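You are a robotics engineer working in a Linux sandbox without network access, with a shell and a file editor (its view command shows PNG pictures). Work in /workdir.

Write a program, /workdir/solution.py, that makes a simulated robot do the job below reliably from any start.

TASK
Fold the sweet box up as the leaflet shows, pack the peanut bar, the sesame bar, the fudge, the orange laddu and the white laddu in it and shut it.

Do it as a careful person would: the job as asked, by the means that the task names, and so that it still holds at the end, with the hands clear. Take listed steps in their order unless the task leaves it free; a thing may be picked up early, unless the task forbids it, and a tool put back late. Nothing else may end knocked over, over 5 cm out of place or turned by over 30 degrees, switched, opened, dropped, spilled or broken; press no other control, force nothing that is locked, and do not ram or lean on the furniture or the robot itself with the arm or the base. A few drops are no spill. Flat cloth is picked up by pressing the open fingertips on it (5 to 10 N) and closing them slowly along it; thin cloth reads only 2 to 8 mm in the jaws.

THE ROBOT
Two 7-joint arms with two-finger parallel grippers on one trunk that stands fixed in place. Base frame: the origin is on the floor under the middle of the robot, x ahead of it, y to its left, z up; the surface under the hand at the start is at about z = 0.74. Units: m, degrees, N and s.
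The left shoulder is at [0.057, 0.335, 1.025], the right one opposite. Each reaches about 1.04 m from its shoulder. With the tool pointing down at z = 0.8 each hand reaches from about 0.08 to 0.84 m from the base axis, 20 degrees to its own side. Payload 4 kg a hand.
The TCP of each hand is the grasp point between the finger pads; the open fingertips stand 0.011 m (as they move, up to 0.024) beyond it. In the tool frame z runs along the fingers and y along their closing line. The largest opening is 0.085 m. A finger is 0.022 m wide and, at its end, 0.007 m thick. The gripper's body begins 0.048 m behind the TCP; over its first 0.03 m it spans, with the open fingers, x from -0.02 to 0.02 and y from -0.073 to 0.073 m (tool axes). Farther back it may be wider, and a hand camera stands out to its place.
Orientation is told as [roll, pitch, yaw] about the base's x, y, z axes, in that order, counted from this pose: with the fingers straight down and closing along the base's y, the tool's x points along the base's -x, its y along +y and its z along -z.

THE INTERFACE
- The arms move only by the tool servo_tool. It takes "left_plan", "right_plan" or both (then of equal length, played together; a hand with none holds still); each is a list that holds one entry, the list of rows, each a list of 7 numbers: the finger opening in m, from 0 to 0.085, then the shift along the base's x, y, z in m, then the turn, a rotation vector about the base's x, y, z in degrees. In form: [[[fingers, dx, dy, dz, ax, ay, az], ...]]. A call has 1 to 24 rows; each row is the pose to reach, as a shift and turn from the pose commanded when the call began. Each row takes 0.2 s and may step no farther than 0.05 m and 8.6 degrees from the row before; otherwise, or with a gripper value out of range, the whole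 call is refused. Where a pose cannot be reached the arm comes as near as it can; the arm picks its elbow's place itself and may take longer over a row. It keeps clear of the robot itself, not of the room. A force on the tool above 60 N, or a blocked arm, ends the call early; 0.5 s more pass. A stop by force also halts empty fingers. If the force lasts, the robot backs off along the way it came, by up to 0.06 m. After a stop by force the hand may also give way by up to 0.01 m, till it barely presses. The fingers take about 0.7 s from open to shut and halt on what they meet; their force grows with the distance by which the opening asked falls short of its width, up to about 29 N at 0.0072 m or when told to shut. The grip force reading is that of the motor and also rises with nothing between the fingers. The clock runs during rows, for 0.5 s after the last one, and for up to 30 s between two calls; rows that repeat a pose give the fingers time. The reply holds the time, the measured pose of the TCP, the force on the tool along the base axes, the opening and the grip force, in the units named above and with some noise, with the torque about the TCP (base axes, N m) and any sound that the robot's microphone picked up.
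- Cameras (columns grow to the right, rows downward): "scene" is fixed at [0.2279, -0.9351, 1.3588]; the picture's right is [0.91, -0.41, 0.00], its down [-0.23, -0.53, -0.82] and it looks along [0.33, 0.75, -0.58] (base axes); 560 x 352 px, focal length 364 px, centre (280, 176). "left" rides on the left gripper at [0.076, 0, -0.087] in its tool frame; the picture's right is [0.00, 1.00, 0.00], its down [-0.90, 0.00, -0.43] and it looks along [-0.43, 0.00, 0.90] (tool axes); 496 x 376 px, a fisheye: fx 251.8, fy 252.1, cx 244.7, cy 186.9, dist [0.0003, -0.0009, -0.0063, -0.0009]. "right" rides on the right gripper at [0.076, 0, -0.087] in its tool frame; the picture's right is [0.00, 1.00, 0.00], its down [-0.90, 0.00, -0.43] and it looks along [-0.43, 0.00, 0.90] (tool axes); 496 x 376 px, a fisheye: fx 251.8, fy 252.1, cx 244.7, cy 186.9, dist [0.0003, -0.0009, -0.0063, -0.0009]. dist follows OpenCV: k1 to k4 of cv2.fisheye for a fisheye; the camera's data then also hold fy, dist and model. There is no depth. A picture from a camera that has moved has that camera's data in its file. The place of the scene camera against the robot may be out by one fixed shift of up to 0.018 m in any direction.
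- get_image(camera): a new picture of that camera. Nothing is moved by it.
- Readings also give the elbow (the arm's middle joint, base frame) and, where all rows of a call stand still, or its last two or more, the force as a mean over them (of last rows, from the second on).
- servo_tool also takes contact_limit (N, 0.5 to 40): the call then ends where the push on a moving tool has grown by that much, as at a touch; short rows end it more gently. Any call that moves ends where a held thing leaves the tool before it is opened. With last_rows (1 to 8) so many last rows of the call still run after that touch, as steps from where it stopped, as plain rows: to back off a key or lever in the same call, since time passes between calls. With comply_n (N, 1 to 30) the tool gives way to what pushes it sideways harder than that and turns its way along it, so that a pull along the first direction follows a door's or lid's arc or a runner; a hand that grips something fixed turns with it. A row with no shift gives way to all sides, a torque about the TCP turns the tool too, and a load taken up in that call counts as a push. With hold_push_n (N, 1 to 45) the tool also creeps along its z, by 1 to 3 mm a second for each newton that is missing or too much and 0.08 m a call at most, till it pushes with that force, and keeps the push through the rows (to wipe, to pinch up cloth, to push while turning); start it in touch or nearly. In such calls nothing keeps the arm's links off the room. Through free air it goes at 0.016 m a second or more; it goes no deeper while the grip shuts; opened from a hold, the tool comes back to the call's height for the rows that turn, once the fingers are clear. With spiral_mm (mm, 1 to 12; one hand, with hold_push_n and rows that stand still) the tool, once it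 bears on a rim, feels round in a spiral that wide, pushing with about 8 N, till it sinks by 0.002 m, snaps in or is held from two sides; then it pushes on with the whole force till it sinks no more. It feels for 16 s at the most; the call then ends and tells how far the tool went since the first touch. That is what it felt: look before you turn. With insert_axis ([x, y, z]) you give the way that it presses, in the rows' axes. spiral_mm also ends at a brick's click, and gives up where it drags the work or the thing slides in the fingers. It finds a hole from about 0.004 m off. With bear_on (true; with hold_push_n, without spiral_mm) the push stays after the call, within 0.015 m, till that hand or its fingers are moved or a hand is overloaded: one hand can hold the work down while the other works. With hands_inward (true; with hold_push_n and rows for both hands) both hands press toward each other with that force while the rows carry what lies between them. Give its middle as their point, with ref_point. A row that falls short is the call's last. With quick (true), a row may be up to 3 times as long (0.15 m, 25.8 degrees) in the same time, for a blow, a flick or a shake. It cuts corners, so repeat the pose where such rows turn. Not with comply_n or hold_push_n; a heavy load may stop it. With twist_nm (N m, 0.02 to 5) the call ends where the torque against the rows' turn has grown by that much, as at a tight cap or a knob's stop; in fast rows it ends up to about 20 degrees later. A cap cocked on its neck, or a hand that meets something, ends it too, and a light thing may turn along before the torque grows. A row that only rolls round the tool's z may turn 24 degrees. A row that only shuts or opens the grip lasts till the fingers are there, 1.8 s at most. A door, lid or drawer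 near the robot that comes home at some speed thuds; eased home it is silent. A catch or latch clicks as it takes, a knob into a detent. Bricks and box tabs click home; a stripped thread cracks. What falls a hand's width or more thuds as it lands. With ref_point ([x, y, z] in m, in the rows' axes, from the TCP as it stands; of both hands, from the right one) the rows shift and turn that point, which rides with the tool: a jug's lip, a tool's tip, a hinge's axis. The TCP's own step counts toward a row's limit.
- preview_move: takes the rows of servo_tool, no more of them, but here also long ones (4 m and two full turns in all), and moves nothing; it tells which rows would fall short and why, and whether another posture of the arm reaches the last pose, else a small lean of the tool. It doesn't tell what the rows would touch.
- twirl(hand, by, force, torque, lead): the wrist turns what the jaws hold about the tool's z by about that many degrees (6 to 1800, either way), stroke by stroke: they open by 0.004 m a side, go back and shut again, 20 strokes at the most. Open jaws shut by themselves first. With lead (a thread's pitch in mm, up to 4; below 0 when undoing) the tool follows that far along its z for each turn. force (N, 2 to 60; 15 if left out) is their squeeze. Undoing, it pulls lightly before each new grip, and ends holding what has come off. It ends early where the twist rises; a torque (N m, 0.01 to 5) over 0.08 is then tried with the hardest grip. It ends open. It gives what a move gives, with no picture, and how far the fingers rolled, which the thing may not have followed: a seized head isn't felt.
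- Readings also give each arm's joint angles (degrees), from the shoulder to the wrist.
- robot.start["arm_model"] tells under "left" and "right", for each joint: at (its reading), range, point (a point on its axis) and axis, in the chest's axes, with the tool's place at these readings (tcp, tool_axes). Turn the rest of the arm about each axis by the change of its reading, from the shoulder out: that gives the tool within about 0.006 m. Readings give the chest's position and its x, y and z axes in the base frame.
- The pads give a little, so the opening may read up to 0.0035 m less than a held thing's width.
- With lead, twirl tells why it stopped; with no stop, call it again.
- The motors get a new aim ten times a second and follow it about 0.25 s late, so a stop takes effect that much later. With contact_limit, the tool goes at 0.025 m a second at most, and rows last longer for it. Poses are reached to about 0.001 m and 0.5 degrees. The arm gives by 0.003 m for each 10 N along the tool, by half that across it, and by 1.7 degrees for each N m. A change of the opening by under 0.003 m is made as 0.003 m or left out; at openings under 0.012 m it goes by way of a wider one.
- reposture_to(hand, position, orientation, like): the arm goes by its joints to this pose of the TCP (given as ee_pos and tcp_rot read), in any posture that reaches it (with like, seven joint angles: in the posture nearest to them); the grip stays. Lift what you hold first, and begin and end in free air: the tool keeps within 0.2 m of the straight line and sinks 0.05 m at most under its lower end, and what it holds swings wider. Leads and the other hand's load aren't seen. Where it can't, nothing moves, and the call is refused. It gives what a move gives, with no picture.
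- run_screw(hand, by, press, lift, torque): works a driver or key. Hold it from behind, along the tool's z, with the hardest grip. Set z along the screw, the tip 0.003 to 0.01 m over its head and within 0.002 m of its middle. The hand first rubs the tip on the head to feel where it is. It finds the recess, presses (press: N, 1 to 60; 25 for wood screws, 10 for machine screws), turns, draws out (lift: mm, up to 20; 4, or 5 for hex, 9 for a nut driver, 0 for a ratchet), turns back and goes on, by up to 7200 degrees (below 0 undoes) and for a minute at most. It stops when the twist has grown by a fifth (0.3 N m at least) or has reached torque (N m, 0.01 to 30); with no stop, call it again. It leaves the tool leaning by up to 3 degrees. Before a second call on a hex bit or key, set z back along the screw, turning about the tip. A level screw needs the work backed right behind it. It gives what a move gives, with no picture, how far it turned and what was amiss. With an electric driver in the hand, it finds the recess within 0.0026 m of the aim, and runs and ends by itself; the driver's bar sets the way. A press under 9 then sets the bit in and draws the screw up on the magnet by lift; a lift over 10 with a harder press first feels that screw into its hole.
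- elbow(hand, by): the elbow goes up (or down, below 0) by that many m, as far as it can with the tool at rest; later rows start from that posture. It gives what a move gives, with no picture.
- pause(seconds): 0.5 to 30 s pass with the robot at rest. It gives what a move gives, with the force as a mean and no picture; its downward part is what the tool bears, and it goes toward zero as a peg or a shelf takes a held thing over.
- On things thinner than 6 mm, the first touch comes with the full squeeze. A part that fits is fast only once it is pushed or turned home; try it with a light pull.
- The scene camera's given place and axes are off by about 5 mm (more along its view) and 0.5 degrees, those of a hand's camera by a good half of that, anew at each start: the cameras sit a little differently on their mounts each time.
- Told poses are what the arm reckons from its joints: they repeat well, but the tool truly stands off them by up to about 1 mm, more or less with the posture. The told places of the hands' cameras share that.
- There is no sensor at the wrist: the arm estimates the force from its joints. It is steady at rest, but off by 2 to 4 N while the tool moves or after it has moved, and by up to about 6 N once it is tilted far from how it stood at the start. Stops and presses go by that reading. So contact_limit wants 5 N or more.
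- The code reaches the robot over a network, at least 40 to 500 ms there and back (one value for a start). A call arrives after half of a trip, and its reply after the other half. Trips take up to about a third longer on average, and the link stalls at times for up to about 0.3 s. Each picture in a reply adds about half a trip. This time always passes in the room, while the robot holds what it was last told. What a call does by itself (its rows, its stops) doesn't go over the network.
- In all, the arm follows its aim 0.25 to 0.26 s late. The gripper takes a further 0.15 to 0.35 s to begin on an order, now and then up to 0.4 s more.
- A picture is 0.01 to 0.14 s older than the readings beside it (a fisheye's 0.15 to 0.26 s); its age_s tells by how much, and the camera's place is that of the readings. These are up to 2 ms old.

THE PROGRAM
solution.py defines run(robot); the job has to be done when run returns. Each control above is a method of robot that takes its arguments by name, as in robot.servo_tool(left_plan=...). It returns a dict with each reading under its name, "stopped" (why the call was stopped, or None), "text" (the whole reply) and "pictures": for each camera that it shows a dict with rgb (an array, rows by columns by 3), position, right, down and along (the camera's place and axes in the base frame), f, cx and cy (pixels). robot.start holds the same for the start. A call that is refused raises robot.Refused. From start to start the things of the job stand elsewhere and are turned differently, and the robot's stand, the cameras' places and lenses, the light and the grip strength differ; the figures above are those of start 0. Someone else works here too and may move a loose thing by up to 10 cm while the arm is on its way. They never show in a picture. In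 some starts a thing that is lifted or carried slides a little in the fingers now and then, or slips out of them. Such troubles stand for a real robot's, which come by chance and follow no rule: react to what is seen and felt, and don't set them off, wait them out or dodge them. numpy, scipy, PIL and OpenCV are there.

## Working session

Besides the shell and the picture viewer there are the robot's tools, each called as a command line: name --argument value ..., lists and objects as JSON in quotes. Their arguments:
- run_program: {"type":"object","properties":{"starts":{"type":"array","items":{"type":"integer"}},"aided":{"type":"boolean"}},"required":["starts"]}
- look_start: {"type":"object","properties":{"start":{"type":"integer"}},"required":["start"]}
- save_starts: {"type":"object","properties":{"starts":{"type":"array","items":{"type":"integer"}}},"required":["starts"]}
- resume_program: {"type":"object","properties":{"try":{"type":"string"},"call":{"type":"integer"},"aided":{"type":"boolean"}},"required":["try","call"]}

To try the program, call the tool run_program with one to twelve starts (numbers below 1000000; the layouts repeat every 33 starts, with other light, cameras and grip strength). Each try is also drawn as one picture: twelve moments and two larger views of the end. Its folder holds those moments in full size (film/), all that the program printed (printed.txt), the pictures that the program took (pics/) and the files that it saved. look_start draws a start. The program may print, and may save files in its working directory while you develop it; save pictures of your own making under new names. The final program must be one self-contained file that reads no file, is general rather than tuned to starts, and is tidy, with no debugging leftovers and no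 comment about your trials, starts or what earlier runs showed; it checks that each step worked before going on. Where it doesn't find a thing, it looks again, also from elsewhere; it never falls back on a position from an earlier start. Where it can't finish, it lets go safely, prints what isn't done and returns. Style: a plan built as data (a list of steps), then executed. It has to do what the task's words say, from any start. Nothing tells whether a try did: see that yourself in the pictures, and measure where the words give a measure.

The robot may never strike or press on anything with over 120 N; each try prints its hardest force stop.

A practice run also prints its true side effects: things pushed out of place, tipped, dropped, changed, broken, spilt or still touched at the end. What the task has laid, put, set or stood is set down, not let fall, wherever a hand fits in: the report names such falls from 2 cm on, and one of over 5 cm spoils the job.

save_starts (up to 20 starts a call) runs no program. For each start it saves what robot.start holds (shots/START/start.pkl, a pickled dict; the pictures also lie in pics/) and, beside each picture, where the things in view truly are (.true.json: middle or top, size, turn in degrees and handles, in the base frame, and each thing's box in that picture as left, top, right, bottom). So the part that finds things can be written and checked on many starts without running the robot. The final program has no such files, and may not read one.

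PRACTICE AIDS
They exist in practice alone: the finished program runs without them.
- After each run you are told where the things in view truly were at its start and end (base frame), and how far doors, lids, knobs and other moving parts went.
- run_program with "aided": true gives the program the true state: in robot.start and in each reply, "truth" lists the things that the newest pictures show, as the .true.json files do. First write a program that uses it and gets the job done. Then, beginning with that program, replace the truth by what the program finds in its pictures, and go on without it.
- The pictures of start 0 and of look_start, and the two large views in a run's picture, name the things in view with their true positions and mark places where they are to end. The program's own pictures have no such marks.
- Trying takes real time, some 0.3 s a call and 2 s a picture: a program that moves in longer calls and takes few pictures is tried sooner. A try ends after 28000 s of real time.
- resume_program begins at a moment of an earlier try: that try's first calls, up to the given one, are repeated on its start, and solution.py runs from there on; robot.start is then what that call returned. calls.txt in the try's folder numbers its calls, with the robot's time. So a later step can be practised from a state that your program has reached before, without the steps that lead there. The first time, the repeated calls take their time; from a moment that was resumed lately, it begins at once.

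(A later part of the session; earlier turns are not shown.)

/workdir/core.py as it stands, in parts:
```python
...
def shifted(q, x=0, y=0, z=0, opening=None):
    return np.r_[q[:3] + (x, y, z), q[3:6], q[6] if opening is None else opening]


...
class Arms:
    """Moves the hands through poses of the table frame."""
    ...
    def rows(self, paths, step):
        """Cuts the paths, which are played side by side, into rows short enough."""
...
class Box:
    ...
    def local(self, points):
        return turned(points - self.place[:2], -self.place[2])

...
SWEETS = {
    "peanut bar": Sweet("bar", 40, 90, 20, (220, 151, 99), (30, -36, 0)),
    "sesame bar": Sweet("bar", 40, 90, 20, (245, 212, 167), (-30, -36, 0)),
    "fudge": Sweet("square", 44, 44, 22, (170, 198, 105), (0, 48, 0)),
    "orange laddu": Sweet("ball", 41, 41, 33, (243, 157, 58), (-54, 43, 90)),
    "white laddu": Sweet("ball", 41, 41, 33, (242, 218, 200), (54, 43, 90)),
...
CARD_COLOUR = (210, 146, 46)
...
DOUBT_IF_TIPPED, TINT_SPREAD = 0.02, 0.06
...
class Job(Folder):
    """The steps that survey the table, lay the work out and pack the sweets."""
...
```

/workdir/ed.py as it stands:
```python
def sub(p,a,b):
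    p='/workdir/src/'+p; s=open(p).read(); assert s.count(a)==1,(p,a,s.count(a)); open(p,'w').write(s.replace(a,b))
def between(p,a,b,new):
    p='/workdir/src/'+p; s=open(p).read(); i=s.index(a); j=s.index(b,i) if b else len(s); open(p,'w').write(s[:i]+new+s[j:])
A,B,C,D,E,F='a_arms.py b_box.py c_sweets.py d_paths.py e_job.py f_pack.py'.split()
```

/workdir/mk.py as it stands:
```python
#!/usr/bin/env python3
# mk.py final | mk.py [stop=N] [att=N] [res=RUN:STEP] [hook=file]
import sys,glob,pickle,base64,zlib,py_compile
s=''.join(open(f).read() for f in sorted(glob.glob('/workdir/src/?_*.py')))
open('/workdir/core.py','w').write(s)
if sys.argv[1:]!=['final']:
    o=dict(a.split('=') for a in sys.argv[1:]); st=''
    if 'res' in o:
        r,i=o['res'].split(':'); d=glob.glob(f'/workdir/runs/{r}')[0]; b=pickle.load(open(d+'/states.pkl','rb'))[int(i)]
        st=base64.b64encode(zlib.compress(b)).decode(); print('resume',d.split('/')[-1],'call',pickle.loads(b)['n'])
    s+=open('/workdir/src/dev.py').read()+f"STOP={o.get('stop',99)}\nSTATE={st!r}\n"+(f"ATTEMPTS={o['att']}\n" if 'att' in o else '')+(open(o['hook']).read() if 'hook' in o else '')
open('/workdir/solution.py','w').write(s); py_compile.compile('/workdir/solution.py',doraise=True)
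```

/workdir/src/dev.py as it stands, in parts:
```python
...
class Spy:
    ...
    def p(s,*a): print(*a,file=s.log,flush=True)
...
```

```bash
cd /workdir && cat > e2.py <<'EOF'
from ed import *
between('dev.py','    bm=best_matches',"    globals()['print']","""    to=tint_of; stash={}
    def logto(c):
        r=to(c)
        if r.ndim==3: stash['seen']=r
        return r
    globals()['tint_of']=logto
    ih=Job.is_in_hand
    def logih(j,name,lift):
        r=ih(j,name,lift); own,ca=(np.linalg.norm(stash['seen']-to(k),axis=-1) for k in (SWEETS[name].colour,CARD_COLOUR))
        spy.p(f' H{spy.n} {name} {np.mean(own-ca>TINT_SPREAD):.2f}',*[round(t['centre'][2]*1000-740) for t in spy.last.get('truth') or [] if t['name']==name]); return r
    Job.is_in_hand=logih
""")
EOF
python3 e2.py; cat > h9.py <<'EOF'
_move=Arms.move; _count={}
def _faulty(a,paths,step=42,**o):
    f=sys._getframe(1)
    if f.f_code.co_name=='carry' and step==35:
        name=f.f_locals['name']; job=f.f_locals['self']; P=paths['left']; n=_count.get(name,0)
        if job.locked and job.box.local(P[0][:2])[1]>135 and job.box.local(P[-1][:2])[1]<60 and n<1:
            _count[name]=n+1; rng=np.random.default_rng(int(abs(P[0][0])*1000)); y=rng.uniform(45,100) if rng.random()<(.75 if 'bar' in name else .45) else rng.uniform(-110,20)
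            R=[r['left'] for r in a.rows(paths,step)]
            k=next((i for i,q in enumerate(R) if i>1 and job.box.local(q[:2])[1]<y+45),len(R)-6)
            job.robot.p('DD staged',name,round(y))
            paths={'left':[shifted(q,opening=q[6]+8*(k-1<=i<k+3)) for i,q in enumerate(R)]}; step=40
    return _move(a,paths,step,**o)
Arms.move=_faulty
EOF
./mk.py hook=h9.py; python3 -m pyflakes core.py 2>/dev/null; python3 t_reg.py | tail -12
```

```text
peanut tabl 34 | med 0.90 <.76: 0 err 1.6 false 0.60 | med 0.90 <.76: 0 err 1.6 false 0.57
peanut tray 48 | med 0.88 <.76: 4 err 3.5 false 0.48 | med 0.88 <.76: 3 err 3.5 false 0.46
sesame tabl 29 | med 0.93 <.76: 2 err 3.3 false 0.55 | med 0.93 <.76: 2 err 3.4 false 0.58
sesame tray 30 | med 0.89 <.76: 0 err 3.0 false 0.71 | med 0.88 <.76: 0 err 2.2 false 0.75
fudge tabl 25 | med 0.91 <.76: 1 err 4.2 false 0.52 | med 0.91 <.76: 0 err 4.0 false 0.53
fudge tray 23 | med 0.87 <.76: 1 err 6.1 false 0.45 | med 0.88 <.76: 2 err 5.7 false 0.55
orange tabl 36 | med 0.94 <.76: 1 err 2.8 false 0.61 | med 0.94 <.76: 1 err 2.8 false 0.57
orange tray 10 | med 0.91 <.76: 0 err 4.2 false 0.52 | med 0.92 <.76: 1 err 3.2 false 0.52
white  tabl 39 | med 0.97 <.76: 1 err 3.3 false 0.77 | med 0.97 <.76: 1 err 3.3 false 0.77
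white  tray 5 | med 0.84 <.76: 0 err 5.9 false 0.00 | med 0.83 <.76: 2 err 6.1 false 0.00
```

run_program --starts '[133,128,19,25,7,12]' --aided true

```text
start 133: the program ran to its end; ended at 850 s after 464 calls; force stops 0; side effects: fudge was let fall 4 cm into its place; picture: runs/093_start133/film.png
truly, at the start (base frame, m): sweet box middle [0.596, -0.326, 0.741], turned 172.0 degrees; peanut bar middle [0.62, 0.061, 0.75], turned 104.0 degrees; sweet box inside top [0.596, -0.328, 0.743], turned 172.0 degrees; sesame bar middle [0.528, 0.067, 0.75], turned -9.0 degrees; fudge middle [0.634, 0.146, 0.751], turned 8.0 degrees; orange laddu middle [0.517, 0.189, 0.756], turned -37.0 degrees; white laddu middle [0.756, 0.044, 0.756], turned -58.0 degrees; sweet box right side middle [0.48, -0.31, 0.741], turned to 0.0 degrees (shut 90.0, open 0.0); sweet box right front ear middle [0.496, -0.189, 0.741], turned to -0.0 degrees (shut 90.0, open 0.0); sweet box right back ear middle [0.463, -0.431, 0.741], turned to 0.0 degrees (shut 90.0, open 0.0); sweet box front wall middle [0.612, -0.205, 0.741], turned to -0.0 degrees (shut 90.0, open 0.0); sweet box back wall middle [0.579, -0.447, 0.741], turned to -0.0 degrees (shut 90.0, open 0.0); sweet box wall top middle [0.616, -0.177, 0.741], turned to -0.0 degrees (shut 90.0, open 0.0); sweet box inner wall middle [0.62, -0.148, 0.741], turned to 0.0 degrees (shut 90.0, open 0.0); sweet box right lid wing middle [0.457, -0.552, 0.741], turned to 0.0 degrees (shut 90.0, open 0.0); sweet box left side middle [0.712, -0.342, 0.741], turned to 0.0 degrees (shut 90.0, open 0.0)
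truly, at the end (base frame, m): sweet box middle [0.522, -0.153, 0.741], turned -180.0 degrees; peanut bar middle [0.552, -0.189, 0.753], turned 0.0 degrees; sweet box inside top [0.522, -0.154, 0.743], turned -180.0 degrees; sesame bar middle [0.493, -0.19, 0.753], turned 0.0 degrees; fudge middle [0.541, -0.089, 0.765], turned 17.0 degrees; orange laddu middle [0.517, 0.189, 0.756], turned -37.0 degrees; white laddu middle [0.756, 0.044, 0.756], turned -58.0 degrees; sweet box wall top middle [0.522, -0.059, 0.793], turned to 89.6 degrees (shut 90.0, open 0.0); sweet box inner wall middle [0.522, -0.063, 0.767], turned to 89.6 degrees (shut 90.0, open 0.0); sweet box front wall middle [0.522, -0.056, 0.767], turned to 89.4 degrees (shut 90.0, open 0.0); sweet box left front ear middle [0.584, -0.059, 0.767], turned to 89.6 degrees (shut 90.0, open 0.0); sweet box left side middle [0.614, -0.153, 0.767], turned to 89.3 degrees (shut 90.0, open 0.0); sweet box right side middle [0.43, -0.153, 0.767], turned to 89.3 degrees (shut 90.0, open 0.0); sweet box lid flap middle [0.523, -0.463, 0.871], turned to 44.3 degrees (shut 90.0, open 0.0); sweet box left back ear middle [0.585, -0.246, 0.767], turned to 89.3 degrees (shut 90.0, open 0.0); sweet box right back ear middle [0.459, -0.246, 0.767], turned to 89.6 degrees (shut 90.0, open 0.0)
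truly, parts that move: sweet box right side turns from 90 (shut) to 0 (open) degrees: 0 at the start, 0 to 161.5 on the way, 89.3 at the end; sweet box right front ear turns from 90 (shut) to 0 (open) degrees: -0 at the start, -78.9 to 132.8 on the way, 89.6 at the end; sweet box right back ear turns from 90 (shut) to 0 (open) degrees: 0 at the start, -78.9 to 172 on the way, 89.6 at the end; sweet box front wall turns from 90 (shut) to 0 (open) degrees: -0 at the start, -0 to 91.7 on the way, 89.4 at the end; sweet box back wall turns from 90 (shut) to 0 (open) degrees: -0 at the start, -1.1 to 27.7 on the way, 27.3 at the end; sweet box wall top turns from 90 (shut) to 0 (open) degrees: -0 at the start, -0 to 92.3 on the way, 89.6 at the end; sweet box inner wall turns from 90 (shut) to 0 (open) degrees: 0 at the start, 0 to 121.1 on the way, 89.6 at the end; sweet box right lid wing turns from 90 (shut) to 0 (open) degrees: 0 at the start, 0 to 167.4 on the way, 90.9 at the end

start 128: the program ran to its end; ended at 935 s after 549 calls; force stops 0; side effects: white laddu was let fall 5 cm into its place; picture: runs/093_start128/film.png
truly, at the start (base frame, m): sweet box middle [0.639, -0.202, 0.741], turned -173.0 degrees; peanut bar middle [0.682, 0.074, 0.75], turned -79.0 degrees; sweet box inside top [0.639, -0.204, 0.743], turned -173.0 degrees; sesame bar middle [0.591, 0.171, 0.75], turned -28.0 degrees; fudge middle [0.844, 0.193, 0.751], turned -98.0 degrees; orange laddu middle [0.502, 0.168, 0.756], turned -63.0 degrees; white laddu middle [0.678, 0.278, 0.756], turned -19.0 degrees; sweet box right side middle [0.523, -0.217, 0.741], turned to 0.0 degrees (shut 90.0, open 0.0); sweet box right front ear middle [0.508, -0.095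, 0.741], turned to -0.0 degrees (shut 90.0, open 0.0); sweet box right back ear middle [0.538, -0.337, 0.741], turned to 0.0 degrees (shut 90.0, open 0.0); sweet box front wall middle [0.624, -0.081, 0.741], turned to -0.0 degrees (shut 90.0, open 0.0); sweet box back wall middle [0.654, -0.323, 0.741], turned to -0.0 degrees (shut 90.0, open 0.0); sweet box wall top middle [0.62, -0.052, 0.741], turned to -0.0 degrees (shut 90.0, open 0.0); sweet box inner wall middle [0.617, -0.024, 0.741], turned to 0.0 degrees (shut 90.0, open 0.0); sweet box left side middle [0.755, -0.188, 0.741], turned to 0.0 degrees (shut 90.0, open 0.0); sweet box right lid wing middle [0.563, -0.456, 0.741], turned to 0.0 degrees (shut 90.0, open 0.0)
truly, at the end (base frame, m): sweet box inside top [0.569, -0.137, 0.743], turned 180.0 degrees; sweet box wall top middle [0.569, -0.041, 0.793], turned to 86.9 degrees (shut 90.0, open 0.0); sweet box front wall middle [0.569, -0.038, 0.767], turned to 89.4 degrees (shut 90.0, open 0.0); sweet box inner wall middle [0.569, -0.045, 0.768], turned to 92.3 degrees (shut 90.0, open 0.0); sweet box lid flap middle [0.569, -0.05, 0.768], turned to 86.3 degrees (shut 90.0, open 0.0); sweet box back wall middle [0.568, -0.233, 0.767], turned to 87.6 degrees (shut 90.0, open 0.0); sweet box lid middle [0.569, -0.142, 0.791], turned to 93.4 degrees (shut 90.0, open 0.0); sweet box right lid wing middle [0.483, -0.139, 0.771], turned to 94.8 degrees (shut 90.0, open 0.0); sweet box right side middle [0.477, -0.135, 0.767], turned to 89.4 degrees (shut 90.0, open 0.0); sweet box left lid wing middle [0.656, -0.139, 0.771], turned to 89.7 degrees (shut 90.0, open 0.0); sweet box left side middle [0.66, -0.135, 0.767], turned to 89.4 degrees (shut 90.0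, open 0.0)
truly, parts that move: sweet box right side turns from 90 (shut) to 0 (open) degrees: 0 at the start, 0 to 161.4 on the way, 89.4 at the end; sweet box right front ear turns from 90 (shut) to 0 (open) degrees: -0 at the start, -78.9 to 134 on the way, 89.6 at the end; sweet box right back ear turns from 90 (shut) to 0 (open) degrees: 0 at the start, -78.9 to 172 on the way, 89.6 at the end; sweet box front wall turns from 90 (shut) to 0 (open) degrees: -0 at the start, -0 to 91.7 on the way, 89.4 at the end; sweet box back wall turns from 90 (shut) to 0 (open) degrees: -0 at the start, -1.5 to 90.5 on the way, 87.6 at the end; sweet box wall top turns from 90 (shut) to 0 (open) degrees: -0 at the start, -0 to 91.5 on the way, 86.9 at the end; sweet box inner wall turns from 90 (shut) to 0 (open) degrees: 0 at the start, 0 to 121.4 on the way, 92.3 at the end; sweet box left side turns from 90 (shut) to 0 (open) degrees: 0 at the start, 0 to 160.6 on the way, 89.4 at the end

start 19: the program ran to its end; ended at 730 s after 448 calls; force stops 0; side effects: none; picture: runs/093_start19/film.png
truly, at the start (base frame, m): sweet box middle [0.613, -0.16, 0.741], turned 179.0 degrees; peanut bar middle [0.688, 0.139, 0.75], turned -86.0 degrees; sweet box inside top [0.613, -0.162, 0.743], turned 179.0 degrees; sesame bar middle [0.655, 0.297, 0.75], turned -92.0 degrees; fudge middle [0.493, 0.278, 0.751], turned 94.0 degrees; orange laddu middle [0.519, 0.138, 0.756], turned 178.0 degrees; white laddu middle [0.795, 0.105, 0.756], turned 117.0 degrees; sweet box right side middle [0.496, -0.158, 0.741], turned to 0.0 degrees (shut 90.0, open 0.0); sweet box right front ear middle [0.498, -0.036, 0.741], turned to -0.0 degrees (shut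 90.0, open 0.0); sweet box right back ear middle [0.495, -0.28, 0.741], turned to 0.0 degrees (shut 90.0, open 0.0); sweet box front wall middle [0.615, -0.038, 0.741], turned to -0.0 degrees (shut 90.0, open 0.0); sweet box wall top middle [0.615, -0.009, 0.741], turned to -0.0 degrees (shut 90.0, open 0.0); sweet box inner wall middle [0.616, 0.02, 0.741], turned to 0.0 degrees (shut 90.0, open 0.0); sweet box back wall middle [0.612, -0.282, 0.741], turned to -0.0 degrees (shut 90.0, open 0.0); sweet box left side middle [0.73, -0.162, 0.741], turned to 0.0 degrees (shut 90.0, open 0.0); sweet box left front ear middle [0.732, -0.039, 0.741], turned to -0.0 degrees (shut 90.0, open 0.0)
truly, at the end (base frame, m): sweet box middle [0.518, -0.162, 0.741], turned 178.0 degrees; peanut bar middle [0.547, -0.215, 0.753], turned 178.0 degrees; sweet box inside top [0.518, -0.164, 0.743], turned 178.0 degrees; sesame bar middle [0.566, -0.047, 0.75], turned -92.0 degrees; fudge middle [0.493, 0.278, 0.751], turned 94.0 degrees; orange laddu middle [0.519, 0.138, 0.756], turned 178.0 degrees; white laddu middle [0.795, 0.105, 0.756], turned 117.0 degrees; sweet box wall top middle [0.522, -0.069, 0.793], turned to 77.5 degrees (shut 90.0, open 0.0); sweet box left front ear middle [0.584, -0.071, 0.767], turned to 89.6 degrees (shut 90.0, open 0.0); sweet box front wall middle [0.522, -0.066, 0.767], turned to 89.6 degrees (shut 90.0, open 0.0); sweet box inner wall middle [0.522, -0.073, 0.769], turned to 101.5 degrees (shut 90.0, open 0.0); sweet box left side middle [0.61, -0.166, 0.767], turned to 89.1 degrees (shut 90.0, open 0.0); sweet box right side middle [0.426, -0.159, 0.767], turned to 89.2 degrees (shut 90.0, open 0.0); sweet box lid flap middle [0.507,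 -0.483, 0.851], turned to 43.8 degrees (shut 90.0, open 0.0); sweet box left back ear middle [0.578, -0.261, 0.767], turned to 83.9 degrees (shut 90.0, open 0.0); sweet box right back ear middle [0.452, -0.255, 0.767], turned to 87.3 degrees (shut 90.0, open 0.0)
truly, parts that move: sweet box right side turns from 90 (shut) to 0 (open) degrees: 0 at the start, 0 to 161.2 on the way, 89.2 at the end; sweet box right front ear turns from 90 (shut) to 0 (open) degrees: -0 at the start, -78.3 to 131.3 on the way, 89.6 at the end; sweet box right back ear turns from 90 (shut) to 0 (open) degrees: 0 at the start, -78.3 to 172 on the way, 87.3 at the end; sweet box front wall turns from 90 (shut) to 0 (open) degrees: -0 at the start, -0 to 91.8 on the way, 89.6 at the end; sweet box wall top turns from 90 (shut) to 0 (open) degrees: -0 at the start, -0 to 91.5 on the way, 77.5 at the end; sweet box inner wall turns from 90 (shut) to 0 (open) degrees: 0 at the start, 0 to 122.4 on the way, 101.5 at the end; sweet box back wall turns from 90 (shut) to 0 (open) degrees: -0 at the start, -0.9 to 26.8 on the way, 23.6 at the end; sweet box left side turns from 90 (shut) to 0 (open) degrees: 0 at the start, 0 to 161 on the way, 89.1 at the end

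start 25: the program ran to its end; ended at 1044 s after 654 calls; force stops 0; side effects: orange laddu was let fall 3 cm into its place; picture: runs/093_start25/film.png
truly, at the start (base frame, m): sweet box middle [0.649, -0.227, 0.741], turned -180.0 degrees; peanut bar middle [0.791, 0.273, 0.75], turned 2.0 degrees; sweet box inside top [0.649, -0.228, 0.743], turned -180.0 degrees; sesame bar middle [0.796, 0.085, 0.75], turned 179.0 degrees; fudge middle [0.968, 0.068, 0.751], turned -98.0 degrees; orange laddu middle [0.728, 0.105, 0.756], turned -65.0 degrees; white laddu middle [0.714, 0.24, 0.756], turned 57.0 degrees; sweet box right front ear middle [0.531, -0.105, 0.741], turned to -0.0 degrees (shut 90.0, open 0.0); sweet box right side middle [0.532, -0.227, 0.741], turned to 0.0 degrees (shut 90.0, open 0.0); sweet box front wall middle [0.648, -0.104, 0.741], turned to -0.0 degrees (shut 90.0, open 0.0); sweet box wall top middle [0.648, -0.075, 0.741], turned to -0.0 degrees (shut 90.0, open 0.0); sweet box inner wall middle [0.648, -0.047, 0.741], turned to 0.0 degrees (shut 90.0, open 0.0); sweet box right back ear middle [0.533, -0.349, 0.741], turned to 0.0 degrees (shut 90.0, open 0.0)
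truly, at the end (base frame, m): sweet box middle [0.586, -0.097, 0.741], turned 179.0 degrees; peanut bar middle [0.616, -0.132, 0.753], turned -1.0 degrees; sweet box inside top [0.586, -0.098, 0.743], turned 179.0 degrees; sesame bar middle [0.557, -0.133, 0.753], turned 179.0 degrees; fudge middle [0.588, -0.048, 0.754], turned 178.0 degrees; orange laddu middle [0.587, -0.084, 0.776], turned 58.0 degrees; white laddu middle [0.714, 0.24, 0.756], turned 57.0 degrees; sweet box lid flap middle [0.579, -0.408, 0.869], turned to 43.3 degrees (shut 90.0, open 0.0); sweet box right lid wing middle [0.495, -0.312, 0.826], turned to 92.2 degrees (shut 90.0, open 0.0); sweet box left lid wing middle [0.668, -0.316, 0.826], turned to 88.9 degrees (shut 90.0, open 0.0); sweet box lid middle [0.581, -0.32, 0.807], turned to 0.0 degrees (shut 90.0, open 0.0); sweet box right side middle [0.494, -0.095, 0.767], turned to 89.1 degrees (shut 90.0, open 0.0); sweet box wall top middle [0.588, -0.003, 0.793], turned to 85.8 degrees (shut 90.0, open 0.0); sweet box right back ear middle [0.52, -0.189, 0.767], turned to 88.5 degrees (shut 90.0, open 0.0); sweet box inner wall middle [0.588, -0.007, 0.768], turned to 93.4 degrees (shut 90.0, open 0.0); sweet box front wall middle [0.588, 0.0, 0.767], turned to 89.4 degrees (shut 90.0, open 0.0)
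truly, parts that move: sweet box right front ear turns from 90 (shut) to 0 (open) degrees: -0 at the start, -78.9 to 132.9 on the way, 89.6 at the end; sweet box right side turns from 90 (shut) to 0 (open) degrees: 0 at the start, 0 to 161.5 on the way, 89.1 at the end; sweet box front wall turns from 90 (shut) to 0 (open) degrees: -0 at the start, -0 to 92.1 on the way, 89.4 at the end; sweet box wall top turns from 90 (shut) to 0 (open) degrees: -0 at the start, -0 to 90.6 on the way, 85.8 at the end; sweet box inner wall turns from 90 (shut) to 0 (open) degrees: 0 at the start, 0 to 121.2 on the way, 93.4 at the end; sweet box right back ear turns from 90 (shut) to 0 (open) degrees: 0 at the start, -78.9 to 172 on the way, 88.5 at the end; sweet box back wall turns from 90 (shut) to 0 (open) degrees: -0 at the start, -1.7 to 27.9 on the way, 27.3 at the end; sweet box right lid wing turns from 90 (shut) to 0 (open) degrees: 0 at the start, 0 to 172 on the way, 92.2 at the end

start 7: the program ran to its end; ended at 1183 s after 544 calls; force stops 0; side effects: wj sesame broken; picture: runs/093_start7/film.png
truly, at the start (base frame, m): sweet box middle [0.617, -0.252, 0.741], turned 170.0 degrees; peanut bar middle [0.711, 0.009, 0.75], turned 177.0 degrees; sweet box inside top [0.617, -0.253, 0.743], turned 170.0 degrees; sesame bar middle [0.574, 0.138, 0.75], turned 110.0 degrees; fudge middle [0.498, 0.004, 0.751], turned 4.0 degrees; orange laddu middle [0.581, 0.048, 0.756], turned 95.0 degrees; white laddu middle [0.461, 0.141, 0.756], turned -33.0 degrees; sweet box right side middle [0.502, -0.231, 0.741], turned to 0.0 degrees (shut 90.0, open 0.0); sweet box right front ear middle [0.524, -0.11, 0.741], turned to -0.0 degrees (shut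 90.0, open 0.0); sweet box right back ear middle [0.48, -0.351, 0.741], turned to 0.0 degrees (shut 90.0, open 0.0); sweet box front wall middle [0.639, -0.131, 0.741], turned to -0.0 degrees (shut 90.0, open 0.0); sweet box wall top middle [0.644, -0.103, 0.741], turned to -0.0 degrees (shut 90.0, open 0.0); sweet box back wall middle [0.595, -0.372, 0.741], turned to -0.0 degrees (shut 90.0, open 0.0); sweet box inner wall middle [0.649, -0.075, 0.741], turned to 0.0 degrees (shut 90.0, open 0.0); sweet box left side middle [0.732, -0.273, 0.741], turned to 0.0 degrees (shut 90.0, open 0.0); sweet box right lid wing middle [0.469, -0.472, 0.741], turned to 0.0 degrees (shut 90.0, open 0.0)
truly, at the end (base frame, m): sweet box middle [0.518, -0.135, 0.741], turned 178.0 degrees; peanut bar middle [0.547, -0.175, 0.753], turned 178.0 degrees; sweet box inside top [0.518, -0.136, 0.743], turned 178.0 degrees; sesame bar middle [0.503, -0.084, 0.777], turned 0.0 degrees; fudge middle [0.676, 0.109, 0.751], turned -20.0 degrees; orange laddu middle [0.5, 0.089, 0.756], turned 95.0 degrees; white laddu middle [0.461, 0.141, 0.756], turned -33.0 degrees; sweet box wall top middle [0.521, -0.041, 0.793], turned to 87.4 degrees (shut 90.0, open 0.0); sweet box inner wall middle [0.521, -0.045, 0.768], turned to 91.8 degrees (shut 90.0, open 0.0); sweet box front wall middle [0.521, -0.038, 0.767], turned to 89.4 degrees (shut 90.0, open 0.0); sweet box left front ear middle [0.584, -0.043, 0.767], turned to 89.6 degrees (shut 90.0, open 0.0); sweet box right side middle [0.427, -0.132, 0.767], turned to 89.2 degrees (shut 90.0, open 0.0); sweet box left side middle [0.61, -0.137, 0.767], turned to 89.2 degrees (shut 90.0, open 0.0); sweet box lid flap middle [0.509, -0.446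, 0.869], turned to 43.6 degrees (shut 90.0, open 0.0); sweet box right back ear middle [0.452, -0.226, 0.767], turned to 89.7 degrees (shut 90.0, open 0.0); sweet box left back ear middle [0.579, -0.23, 0.767], turned to 89.7 degrees (shut 90.0, open 0.0)
truly, parts that move: sweet box right side turns from 90 (shut) to 0 (open) degrees: 0 at the start, 0 to 161.5 on the way, 89.2 at the end; sweet box right front ear turns from 90 (shut) to 0 (open) degrees: -0 at the start, -78.8 to 133.2 on the way, 89.6 at the end; sweet box right back ear turns from 90 (shut) to 0 (open) degrees: 0 at the start, -78.8 to 172 on the way, 89.7 at the end; sweet box front wall turns from 90 (shut) to 0 (open) degrees: -0 at the start, -0 to 91.4 on the way, 89.4 at the end; sweet box wall top turns from 90 (shut) to 0 (open) degrees: -0 at the start, -0 to 91.5 on the way, 87.4 at the end; sweet box back wall turns from 90 (shut) to 0 (open) degrees: -0 at the start, -1 to 28.4 on the way, 27 at the end; sweet box inner wall turns from 90 (shut) to 0 (open) degrees: 0 at the start, 0 to 118.6 on the way, 91.8 at the end; sweet box left side turns from 90 (shut) to 0 (open) degrees: 0 at the start, 0 to 161.1 on the way, 89.2 at the end

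start 12: the program ran to its end; ended at 574 s after 371 calls; force stops 0; side effects: wj peanut was dropped, not set down; peanut bar was let fall 7 cm into its place; picture: runs/093_start12/film.png
truly, at the start (base frame, m): sweet box middle [0.61, -0.121, 0.741], turned -166.0 degrees; peanut bar middle [0.764, 0.16, 0.75], turned 173.0 degrees; sweet box inside top [0.61, -0.123, 0.743], turned -166.0 degrees; sesame bar middle [0.612, 0.336, 0.75], turned 102.0 degrees; fudge middle [0.662, 0.15, 0.751], turned 88.0 degrees; orange laddu middle [0.57, 0.168, 0.756], turned -120.0 degrees; white laddu middle [0.795, 0.31, 0.756], turned -38.0 degrees; sweet box right side middle [0.496, -0.15, 0.741], turned to 0.0 degrees (shut 90.0, open 0.0); sweet box right front ear middle [0.466, -0.031, 0.741], turned to -0.0 degrees (shut 90.0, open 0.0); sweet box front wall middle [0.579, -0.002, 0.741], turned to -0.0 degrees (shut 90.0, open 0.0); sweet box right back ear middle [0.526, -0.268, 0.741], turned to 0.0 degrees (shut 90.0, open 0.0); sweet box wall top middle [0.572, 0.025, 0.741], turned to -0.0 degrees (shut 90.0, open 0.0); sweet box inner wall middle [0.565, 0.053, 0.741], turned to 0.0 degrees (shut 90.0, open 0.0); sweet box back wall middle [0.64, -0.239, 0.741], turned to -0.0 degrees (shut 90.0, open 0.0); sweet box left side middle [0.723, -0.092, 0.741], turned to 0.0 degrees (shut 90.0, open 0.0); sweet box left front ear middle [0.693, 0.027, 0.741], turned to -0.0 degrees (shut 90.0, open 0.0)
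truly, at the end (base frame, m): sweet box middle [0.582, -0.113, 0.741], turned 178.0 degrees; peanut bar middle [0.64, -0.078, 0.753], turned -167.0 degrees; sweet box inside top [0.582, -0.115, 0.743], turned 178.0 degrees; sesame bar middle [0.612, 0.336, 0.75], turned 102.0 degrees; fudge middle [0.662, 0.15, 0.751], turned 88.0 degrees; orange laddu middle [0.57, 0.168, 0.756], turned -120.0 degrees; white laddu middle [0.795, 0.31, 0.756], turned -38.0 degrees; sweet box wall top middle [0.585, -0.02, 0.793], turned to 85.7 degrees (shut 90.0, open 0.0); sweet box inner wall middle [0.585, -0.023, 0.768], turned to 93.5 degrees (shut 90.0, open 0.0); sweet box left side middle [0.674, -0.116, 0.767], turned to 88.9 degrees (shut 90.0, open 0.0); sweet box left front ear middle [0.648, -0.022, 0.768], turned to 89.6 degrees (shut 90.0, open 0.0); sweet box front wall middle [0.586, -0.016, 0.767], turned to 89.5 degrees (shut 90.0, open 0.0); sweet box right side middle [0.49, -0.11, 0.767], turned to 89.1 degrees (shut 90.0, open 0.0); sweet box left back ear middle [0.643, -0.209, 0.768], turned to 88.5 degrees (shut 90.0, open 0.0); sweet box right back ear middle [0.516, -0.205, 0.767], turned to 88.6 degrees (shut 90.0, open 0.0); sweet box back wall middle [0.578, -0.233, 0.752], turned to 25.0 degrees (shut 90.0, open 0.0)
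truly, parts that move: sweet box right side turns from 90 (shut) to 0 (open) degrees: 0 at the start, 0 to 161.4 on the way, 89.1 at the end; sweet box right front ear turns from 90 (shut) to 0 (open) degrees: -0 at the start, -78.9 to 131.8 on the way, 89.6 at the end; sweet box front wall turns from 90 (shut) to 0 (open) degrees: -0 at the start, -0 to 91.5 on the way, 89.5 at the end; sweet box right back ear turns from 90 (shut) to 0 (open) degrees: 0 at the start, -78.9 to 172 on the way, 88.6 at the end; sweet box wall top turns from 90 (shut) to 0 (open) degrees: -0 at the start, -0 to 89.7 on the way, 85.7 at the end; sweet box inner wall turns from 90 (shut) to 0 (open) degrees: 0 at the start, 0 to 121.2 on the way, 93.5 at the end; sweet box back wall turns from 90 (shut) to 0 (open) degrees: -0 at the start, -0.8 to 27.7 on the way, 25 at the end; sweet box left side turns from 90 (shut) to 0 (open) degrees: 0 at the start, 0 to 160.6 on the way, 88.9 at the end
```

```bash
cd /workdir && for s in 133 19 7 12; do d=runs/093_start$s; echo "=== $d"; tac $d/log.txt | sed '/DD staged/q' | tac | grep -E "^(DD|XX| H|!!)|lay_flat|close_on|carry" | cut -c1-150 | head -34; done; grep -h "^ H" runs/093*/log.txt | awk '$NF>30{print $2,$(NF-1)}' | sort | tr '\n' ';'
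```

```text
=== runs/093_start133
DD staged fudge -98
  396 carry:11 t732 L1,46,43 w43.6 g1 ask43.0 fl(-1 -0 7)
 H397 fudge 0.45 24
  398 carry:19 t734 L0,47,89 w85.0 g0 ask85.0
DD  F404 true [20. 16.] y17 t90 | 0.75 [-2,1,108,0,-90] 0.50 [10,-104,178,0,0]
  407 lay_flat:13 t752 L18,65,65
  408 lay_flat:14 t753 L18,64,53
!! 408 stopped in row 3 (left hand): the force on the tool changed by as much as was asked; the commanded pose now lies on the row's line, as far alon
XX 408 pack the fudge: the fingers came down on the fudge
DD  F422 true [ 2. -0.] y17 t90 | 0.73 [-1,-1,108,0,-90] 0.54 [-49,-82,104,-60,20]
  425 lay_flat:13 t783 L20,64,66
  426 lay_flat:14 t785 L20,63,53
!! 426 stopped in row 3 (left hand): the force on the tool changed by as much as was asked; the commanded pose now lies on the row's line, as far alon
XX 426 pack the fudge: the fingers came down on the fudge
DD  F440 true [1. 1.] y17 t90 | 0.75 [-2,0,108,0,-90] 0.51 [-50,-83,101,-55,17]
  443 lay_flat:13 t815 L18,64,65
  444 lay_flat:14 t816 L19,64,53
!! 444 stopped in row 3 (left hand): the force on the tool changed by as much as was asked; the commanded pose now lies on the row's line, as far alon
XX 444 pack the fudge: the fingers came down on the fudge
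DD  F458 true [1. 1.] y17 t90 | 0.73 [0,0,108,0,-90] 0.50 [-50,-91,178,0,0]
  461 lay_flat:13 t845 L20,65,65
  462 lay_flat:14 t847 L20,65,53
!! 462 stopped in row 3 (left hand): the force on the tool changed by as much as was asked; the commanded pose now lies on the row's line, as far alon
XX 462 pack the fudge: the fingers came down on the fudge
XX FAILED
=== runs/093_start19
DD staged sesame bar 58
  341 carry:11 t523 L-29,-35,79 w37.9 g0 ask37.7
  342 carry:11 t524 L-30,-36,38 w37.9 g0 ask37.7
 H343 sesame bar 0.97
  344 carry:19 t526 L-30,-36,90 w85.0 g0 ask85.0
DD  F350 true [ 77. 153.] y89 t0 | 0.50 [-15,-149,2,0,180] 0.50 [-15,-150,0,0,180]
DD  F356 true [44. 49.] y89 t0 | 0.76 [0,2,92,0,0] 0.76 [-1,2,92,0,180]
DD  F362 true [-0. -2.] y89 t0 | 0.79 [-1,1,88,0,180] 0.79 [-1,1,88,0,180]
XX 364 pack the sesame bar: the sesame bar has slipped out of the fingers
  375 carry:4 t596 L45,118,41 w60.4 g0 ask60.0
  376 carry:7 t598 L45,118,5 w60.4 g0 ask60.0 fl(-0 0 3)
  377 close_on:5 t600 L46,118,7 w45.6 g19 fl(-1 1 3) *box-2,8,-2
  378 close_on:5 t602 L45,119,6 w45.6 g19 *wt85 *iw96
  379 close_on:5 t605 L46,118,8 w45.6 g18 fl(-1 2 3)
  380 close_on:5 t607 L45,119,7 w45.1 g19 *wt82
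  381 close_on:5 t610 L46,118,7 w45.1 g19 fl(-1 2 6) *iw100
  382 close_on:5 t612 L46,118,7 w45.1 g22 fl(-1 2 6)
  383 close_on:5 t614 L45,119,6 w44.9 g22
  384 close_on:5 t616 L46,119,4 w44.4 g21 *wt79
  385 close_on:5 t617 L46,118,7 w44.4 g23 fl(-1 1 3)
  386 close_on:5 t620 L46,119,6 w43.9 g23
XX 386 pack the sesame bar: the fingers get no gentle hold
  405 carry:4 t650 L44,118,41 w60.0 g0 ask60.0
  406 carry:7 t652 L44,118,5 w60.0 g0 ask60.0
  407 close_on:5 t654 L44,118,6 w44.4 g15 *iw102 *box-0,7,0
  408 close_on:5 t657 L44,118,6 w44.4 g16
  409 close_on:5 t659 L44,118,7 w44.4 g16 fl(-0 1 4)
  410 close_on:5 t661 L44,118,6 w44.4 g15
  411 close_on:5 t664 L44,118,7 w44.4 g16 fl(-0 1 3)
  412 close_on:5 t665 L44,118,7 w43.9 g19
  413 close_on:5 t668 L44,118,7 w43.9 g19 fl(1 1 3)
  414 close_on:5 t670 L44,118,6 w43.9 g18
  415 close_on:5 t672 L44,118,7 w43.9 g20 fl(-1 2 3)
  416 close_on:5 t674 L43,118,6 w43.9 g23
=== runs/093_start7
DD staged sesame bar 16
  366 carry:11 t697 L-20,7,78 w39.2 g0 ask38.7
  367 carry:11 t699 L-29,-36,38 w39.2 g0 ask38.7 fl(3 -3 0)
 H368 sesame bar 0.96 41
  369 carry:19 t702 L-30,-35,89 w84.8 g0 ask85.0
DD  F375 true [27. 92.] y23 t38 | 0.58 [32,-94,0,0,180] 0.57 [32,-94,2,0,180]
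DD  F381 true [ -1. -21.] y23 t38 | 0.75 [-3,1,31,38,-15] 0.75 [-3,0,33,33,-17]
  384 lay_flat:13 t751 L-15,72,97 fl(3 -1 -1)
  385 lay_flat:14 t754 L-14,73,53 fl(-1 3 3)
  386 close_on:5 t756 L-14,72,54 w41.2 g10
  387 close_on:5 t759 L-14,72,54 w41.2 g8 fl(3 3 2)
  388 lay_flat:25 t761 L-10,114,118 fl(3 -0 0) fr(-3 -0 -0) *box2,30,-2
!! 388 stopped in row 4 (left hand): the held thing left the tool; the commanded pose is now the measured one
  389 lay_flat:25 t763 L15,346,82 R-0,-278,230 fr(-3 -1 -0)
  390 lay_flat:27 t769 L-10,408,6 fr(-3 -1 -0)
  391 lay_flat:27 t770 L-9,408,6 fr(-3 -1 -0)
  392 lay_flat:28 t772 L-9,408,120 fr(-3 -1 -0)
DD  F398 true [  -5. -281.] y178 t65 |
DD  F404 true [ 1. 49.] y178 t65 | 0.61 [-2,3,174,-71,-1] 0.56 [34,-116,176,0,180]
DD  F410 true [ 2. -3.] y178 t65 | 0.78 [-2,1,175,67,0] 0.68 [0,26,178,-75,0]
  413 lay_flat:13 t846 L-7,116,110 fr(-3 -1 1)
  414 lay_flat:14 t849 L-7,116,65 fr(-3 -1 1)
  415 close_on:5 t851 L-7,115,66 w38.4 g0 fr(-3 -1 1)
  416 close_on:5 t853 L-7,116,66 w38.8 g0 fr(-3 -1 1)
  417 close_on:5 t856 L-7,115,66 w38.4 g0 fr(-3 -1 1)
  418 close_on:5 t858 L-7,115,66 w38.8 g0 fr(-3 -1 1)
  419 close_on:5 t860 L-6,115,66 w38.4 g0 fr(-3 -1 1)
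  420 close_on:5 t862 L-6,116,66 w37.7 g1 fr(-3 -1 1)
  421 close_on:5 t864 L-6,116,66 w37.9 g2 fr(-3 -1 1)
  422 lay_flat:25 t867 L-1,342,82
  423 lay_flat:27 t873 L4,409,6
  424 lay_flat:27 t874 L4,409,6
  425 lay_flat:28 t875 L5,409,120
DD  F431 true [ -12. -294.] y177 t44 |
=== runs/093_start12
DD staged peanut bar -18
  293 carry:11 t444 L30,-38,41 w39.3 g0 ask38.7
 H294 peanut bar 0.82 13
  295 carry:19 t446 L30,-38,90 w85.0 g0 ask85.0
DD  F301 true [28. 75.] y13 t0 | 0.77 [0,-1,18,0,180]
DD  F307 true [-0.  1.] y13 t0 | 0.82 [-1,0,18,0,180] 0.82 [-1,0,18,0,180]
XX 309 pack the peanut bar: the peanut bar has slipped out of the fingers
  324 carry:4 t503 L56,36,45 w49.6 g0 ask50.0 fl(-2 0 6) fr(3 -1 -1)
  327 carry:7 t506 L59,36,45 w49.6 g0 ask50.0 fl(-3 0 1)
!! 327 stopped in row 2 (left hand): the force on the tool changed by as much as was asked; the commanded pose now lies on the row's line, as far alon
XX 327 pack the peanut bar: the fingers came down on the peanut bar
  350 carry:4 t540 L54,36,45 w50.0 g0 ask50.0 fl(-3 -1 6) fr(3 0 -0)
  353 carry:7 t543 L58,37,45 w50.0 g0 ask50.0 fl(-3 -1 2)
!! 353 stopped in row 2 (left hand): the force on the tool changed by as much as was asked; the commanded pose now lies on the row's line, as far alon
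XX 353 pack the peanut bar: the fingers came down on the peanut bar
  368 carry:4 t570 L53,37,43 w50.4 g0 ask50.0 fr(3 -2 -1)
  369 carry:7 t571 L54,37,39 w50.4 g0 ask50.0 fr(4 -2 -1) *bw25
!! 369 stopped in row 2 (left hand): the force on the tool changed by as much as was asked; the commanded pose now lies on the row's line, as far alon
XX 369 pack the peanut bar: the fingers came down on the peanut bar
XX FAILED
fudge 0.00;fudge 0.00;fudge 0.01;fudge 0.01;orange 0.00;orange 0.00;orange 0.00;peanut 0.00;peanut 0.00;peanut 0.00;peanut 0.01;peanut 0.01;peanut 0.03;peanut 0.05;peanut 0.06;sesame 0.02;sesame 0.06;sesame 0.06;sesame 0.06;sesame 0.96;sesame 1.00;white 0.08;
```

```bash
cd /workdir && sed -n '/F431/,$p' runs/093_start7/log.txt | grep -E "^(DD|XX| H|!!)|lay_flat|close_on|carry" | cut -c1-110 | head -30; echo; for s in 25 128; do d=runs/093_start$s; echo "=== $d"; tac $d/log.txt | sed '/DD staged/q' | tac | grep -E "^(DD|XX| H|!!)|lay_flat|close_on|carry" | cut -c1-120 | head -12; done
```

```text
DD  F431 true [ -12. -294.] y177 t44 |
DD  F437 true [  82. -194.] y177 t44 |
DD  F443 true [ -1. -14.] y177 t44 | 0.75 [-2,1,177,45,0] 0.75 [-1,0,177,45,0]
  446 lay_flat:13 t948 L-10,110,99
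  447 lay_flat:14 t951 L-10,110,54
  448 close_on:5 t953 L-9,110,54 w38.4 g0
  449 close_on:5 t955 L-9,110,54 w39.2 g0
  450 close_on:5 t957 L-10,110,54 w38.4 g0
  451 close_on:5 t959 L-10,110,55 w38.4 g0
  452 close_on:5 t961 L-10,110,54 w37.7 g1
  453 close_on:5 t963 L-9,110,54 w37.9 g0
  454 close_on:5 t965 L-10,110,54 w37.2 g1
  455 close_on:5 t967 L-9,110,54 w37.2 g1
  456 close_on:5 t969 L-9,110,54 w37.2 g1
  457 close_on:5 t972 L-9,110,54 w38.8 g0
!! 457 stopped in row 6 (left hand): the held thing left the tool; the commanded pose is now the measured one
  458 close_on:5 t973 L-9,110,54 w36.0 g0 R-0,-277,230 w44.8 g0
XX 458 pack the sesame bar: the fingers get no gentle hold
DD  F472 true [ -0. -10.] y177 t38 | 0.71 [-3,2,177,-42,0] 0.71 [-3,1,177,42,0]
  475 lay_flat:13 t1018 L-15,71,97
  476 lay_flat:14 t1021 L-15,71,52
  477 close_on:5 t1023 L-14,71,52 w38.4 g0
  478 close_on:5 t1025 L-14,71,52 w38.8 g0
  479 close_on:5 t1027 L-14,71,53 w39.2 g0
  480 close_on:5 t1030 L-14,71,52 w38.4 g0 fl(3 1 1)
  481 close_on:5 t1032 L-14,71,52 w38.8 g0
  482 close_on:5 t1034 L-15,71,52 w37.7 g0
  483 close_on:5 t1036 L-14,71,52 w37.7 g0
  484 close_on:5 t1038 L-14,71,52 w37.2 g0
  485 close_on:5 t1040 L-14,71,52 w37.2 g0

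=== runs/093_start25
DD staged orange laddu -44
  528 carry:11 t885 L-54,43,43 w40.0 g0 ask39.6
 H529 orange laddu 0.00 37
  530 carry:17 t887 L-54,42,14 w40.0 g0 ask39.6
  531 carry:19 t889 L-54,43,91 w84.8 g0 ask85.0
DD  F538 true [ 53. -32.] y58 t171 |
DD  F544 true [-12. -84.] y58 t171 |
DD  F550 true [ -76. -137.] y58 t171 |
DD  F556 true [-141. -189.] y58 t171 |
XX 574 pack the orange laddu: not found: orange laddu
XX 600 pack the orange laddu: not found: orange laddu
XX 626 pack the orange laddu: not found: orange laddu
=== runs/093_start128
DD staged white laddu -62
  497 carry:11 t852 L54,43,43 w39.6 g0 ask39.6
 H498 white laddu 0.51 19
  499 carry:19 t854 L54,43,90 w85.0 g0 ask85.0
DD  F505 true [ -0. -15.] y162 t0 | 0.88 [-1,1,0,0,0] 0.81 [-24,-64,0,0,0]
XX 507 pack the white laddu: the white laddu has slipped out of the fingers
  518 carry:4 t880 L53,30,45 w51.6 g0 ask51.0
  519 carry:7 t882 L53,29,9 w51.6 g0 ask51.0
  520 close_on:5 t884 L54,29,9 w40.8 g1
  521 carry:11 t887 L57,37,43 w40.8 g2 ask39.6
 H522 white laddu 0.08 53
  523 carry:17 t890 L57,36,18 w40.8 g2 ask39.6 fl(-0 -0 3)
```

```bash
cd /workdir && for s in 133 128 19 25 7; do echo "== $s"; grep -E "staged| H|carry:(7|11|17) " runs/093_start$s/log.txt | sed -n '/staged/,$p' | awk '{ if ($1=="DD") printf "\n%s %s %s: ",$3,$4,$5; else if ($1 ~ /^H/) printf "[H %s %s] ",$(NF-1),$NF; else printf "%s/%s ",$4,$6 }'; echo; done
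```

```text
== 133

peanut bar 67: L31,-39,41/g0 [H 0.98 10] L121,126,11/g1 L30,-39,41/g1 [H 0.03 42] L30,-38,11/g1 L5,221,5/g0 
sesame bar 92: L-30,-36,38/g0 [H 0.98 10] L5,168,4/g0 L-29,-37,38/g2 [H 0.06 43] L-30,-36,8/g1 L110,301,5/g0 
fudge -98 : L1,46,43/g1 [H 0.45 24] 
== 128

peanut bar 75: L30,-38,41/g0 [H 0.95 10] L93,163,7/g0 L30,-38,40/g1 [H 0.01 42] L30,-39,11/g1 L19,307,5/g0 
sesame bar -5: L-30,-36,38/g0 [H 0.75 13] L-26,39,5/g0 L-30,-36,39/g2 [H 0.06 46] L-30,-36,8/g2 L277,329,9/g0 
fudge 54 : L0,43,42/g0 [H 1.00 11] L-6,188,5/g0 L0,48,38/g1 [H 0.01 44] L0,48,9/g1 L-69,304,10/g0 
orange laddu 59: L-54,42,42/g0 [H 0.00 16] L-54,43,13/g0 L-61,133,9/g0 L-54,42,42/g1 [H 0.00 49] L-54,43,13/g1 L106,414,9/g0 
white laddu -62: L54,43,43/g0 [H 0.51 19] L53,29,9/g0 L57,37,43/g2 [H 0.08 53] L57,36,18/g2 
== 19

peanut bar 87: L30,-36,38/g0 [H 0.95 10] L98,166,8/g0 L31,-38,41/g3 [H 0.01 43] L30,-38,11/g2 L138,483,5/g0 
sesame bar 58: L-29,-35,79/g0 L-30,-36,38/g0 [H bar 0.97] L45,118,5/g0 L44,118,5/g0 L44,118,5/g0 
== 25

peanut bar 63: L30,-39,62/g0 L30,-38,41/g0 [H 0.96 10] L117,146,9/g0 L30,-38,41/g1 [H 0.06 42] L30,-38,11/g1 L203,183,11/g0 L50,255,39/g5 [H 0.02 38] L50,255,9/g2 L47,256,5/g0 
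sesame bar 54: L-30,-36,39/g0 [H 1.00 43] L11,200,6/g0 L-29,-36,39/g2 [H 0.06 43] L-30,-36,11/g2 L388,171,15/g0 L88,262,45/g1 [H 0.00 42] L89,262,15/g1 L80,263,6/g0 
fudge 50 : L-1,48,40/g0 [H 0.97 11] L-10,207,6/g0 L0,47,40/g1 [H 0.01 44] L0,48,10/g1 L136,205,10/g0 
orange laddu -44: L-54,43,43/g0 [H 0.00 37] L-54,42,14/g0 
== 7

peanut bar 82: L31,-38,41/g0 [H 0.95 10] L163,154,8/g0 L30,-37,41/g1 [H 0.05 43] L30,-38,11/g1 L54,304,4/g0 
sesame bar 16: L-20,7,78/g0 L-29,-36,38/g0 [H 0.96 41] 
```

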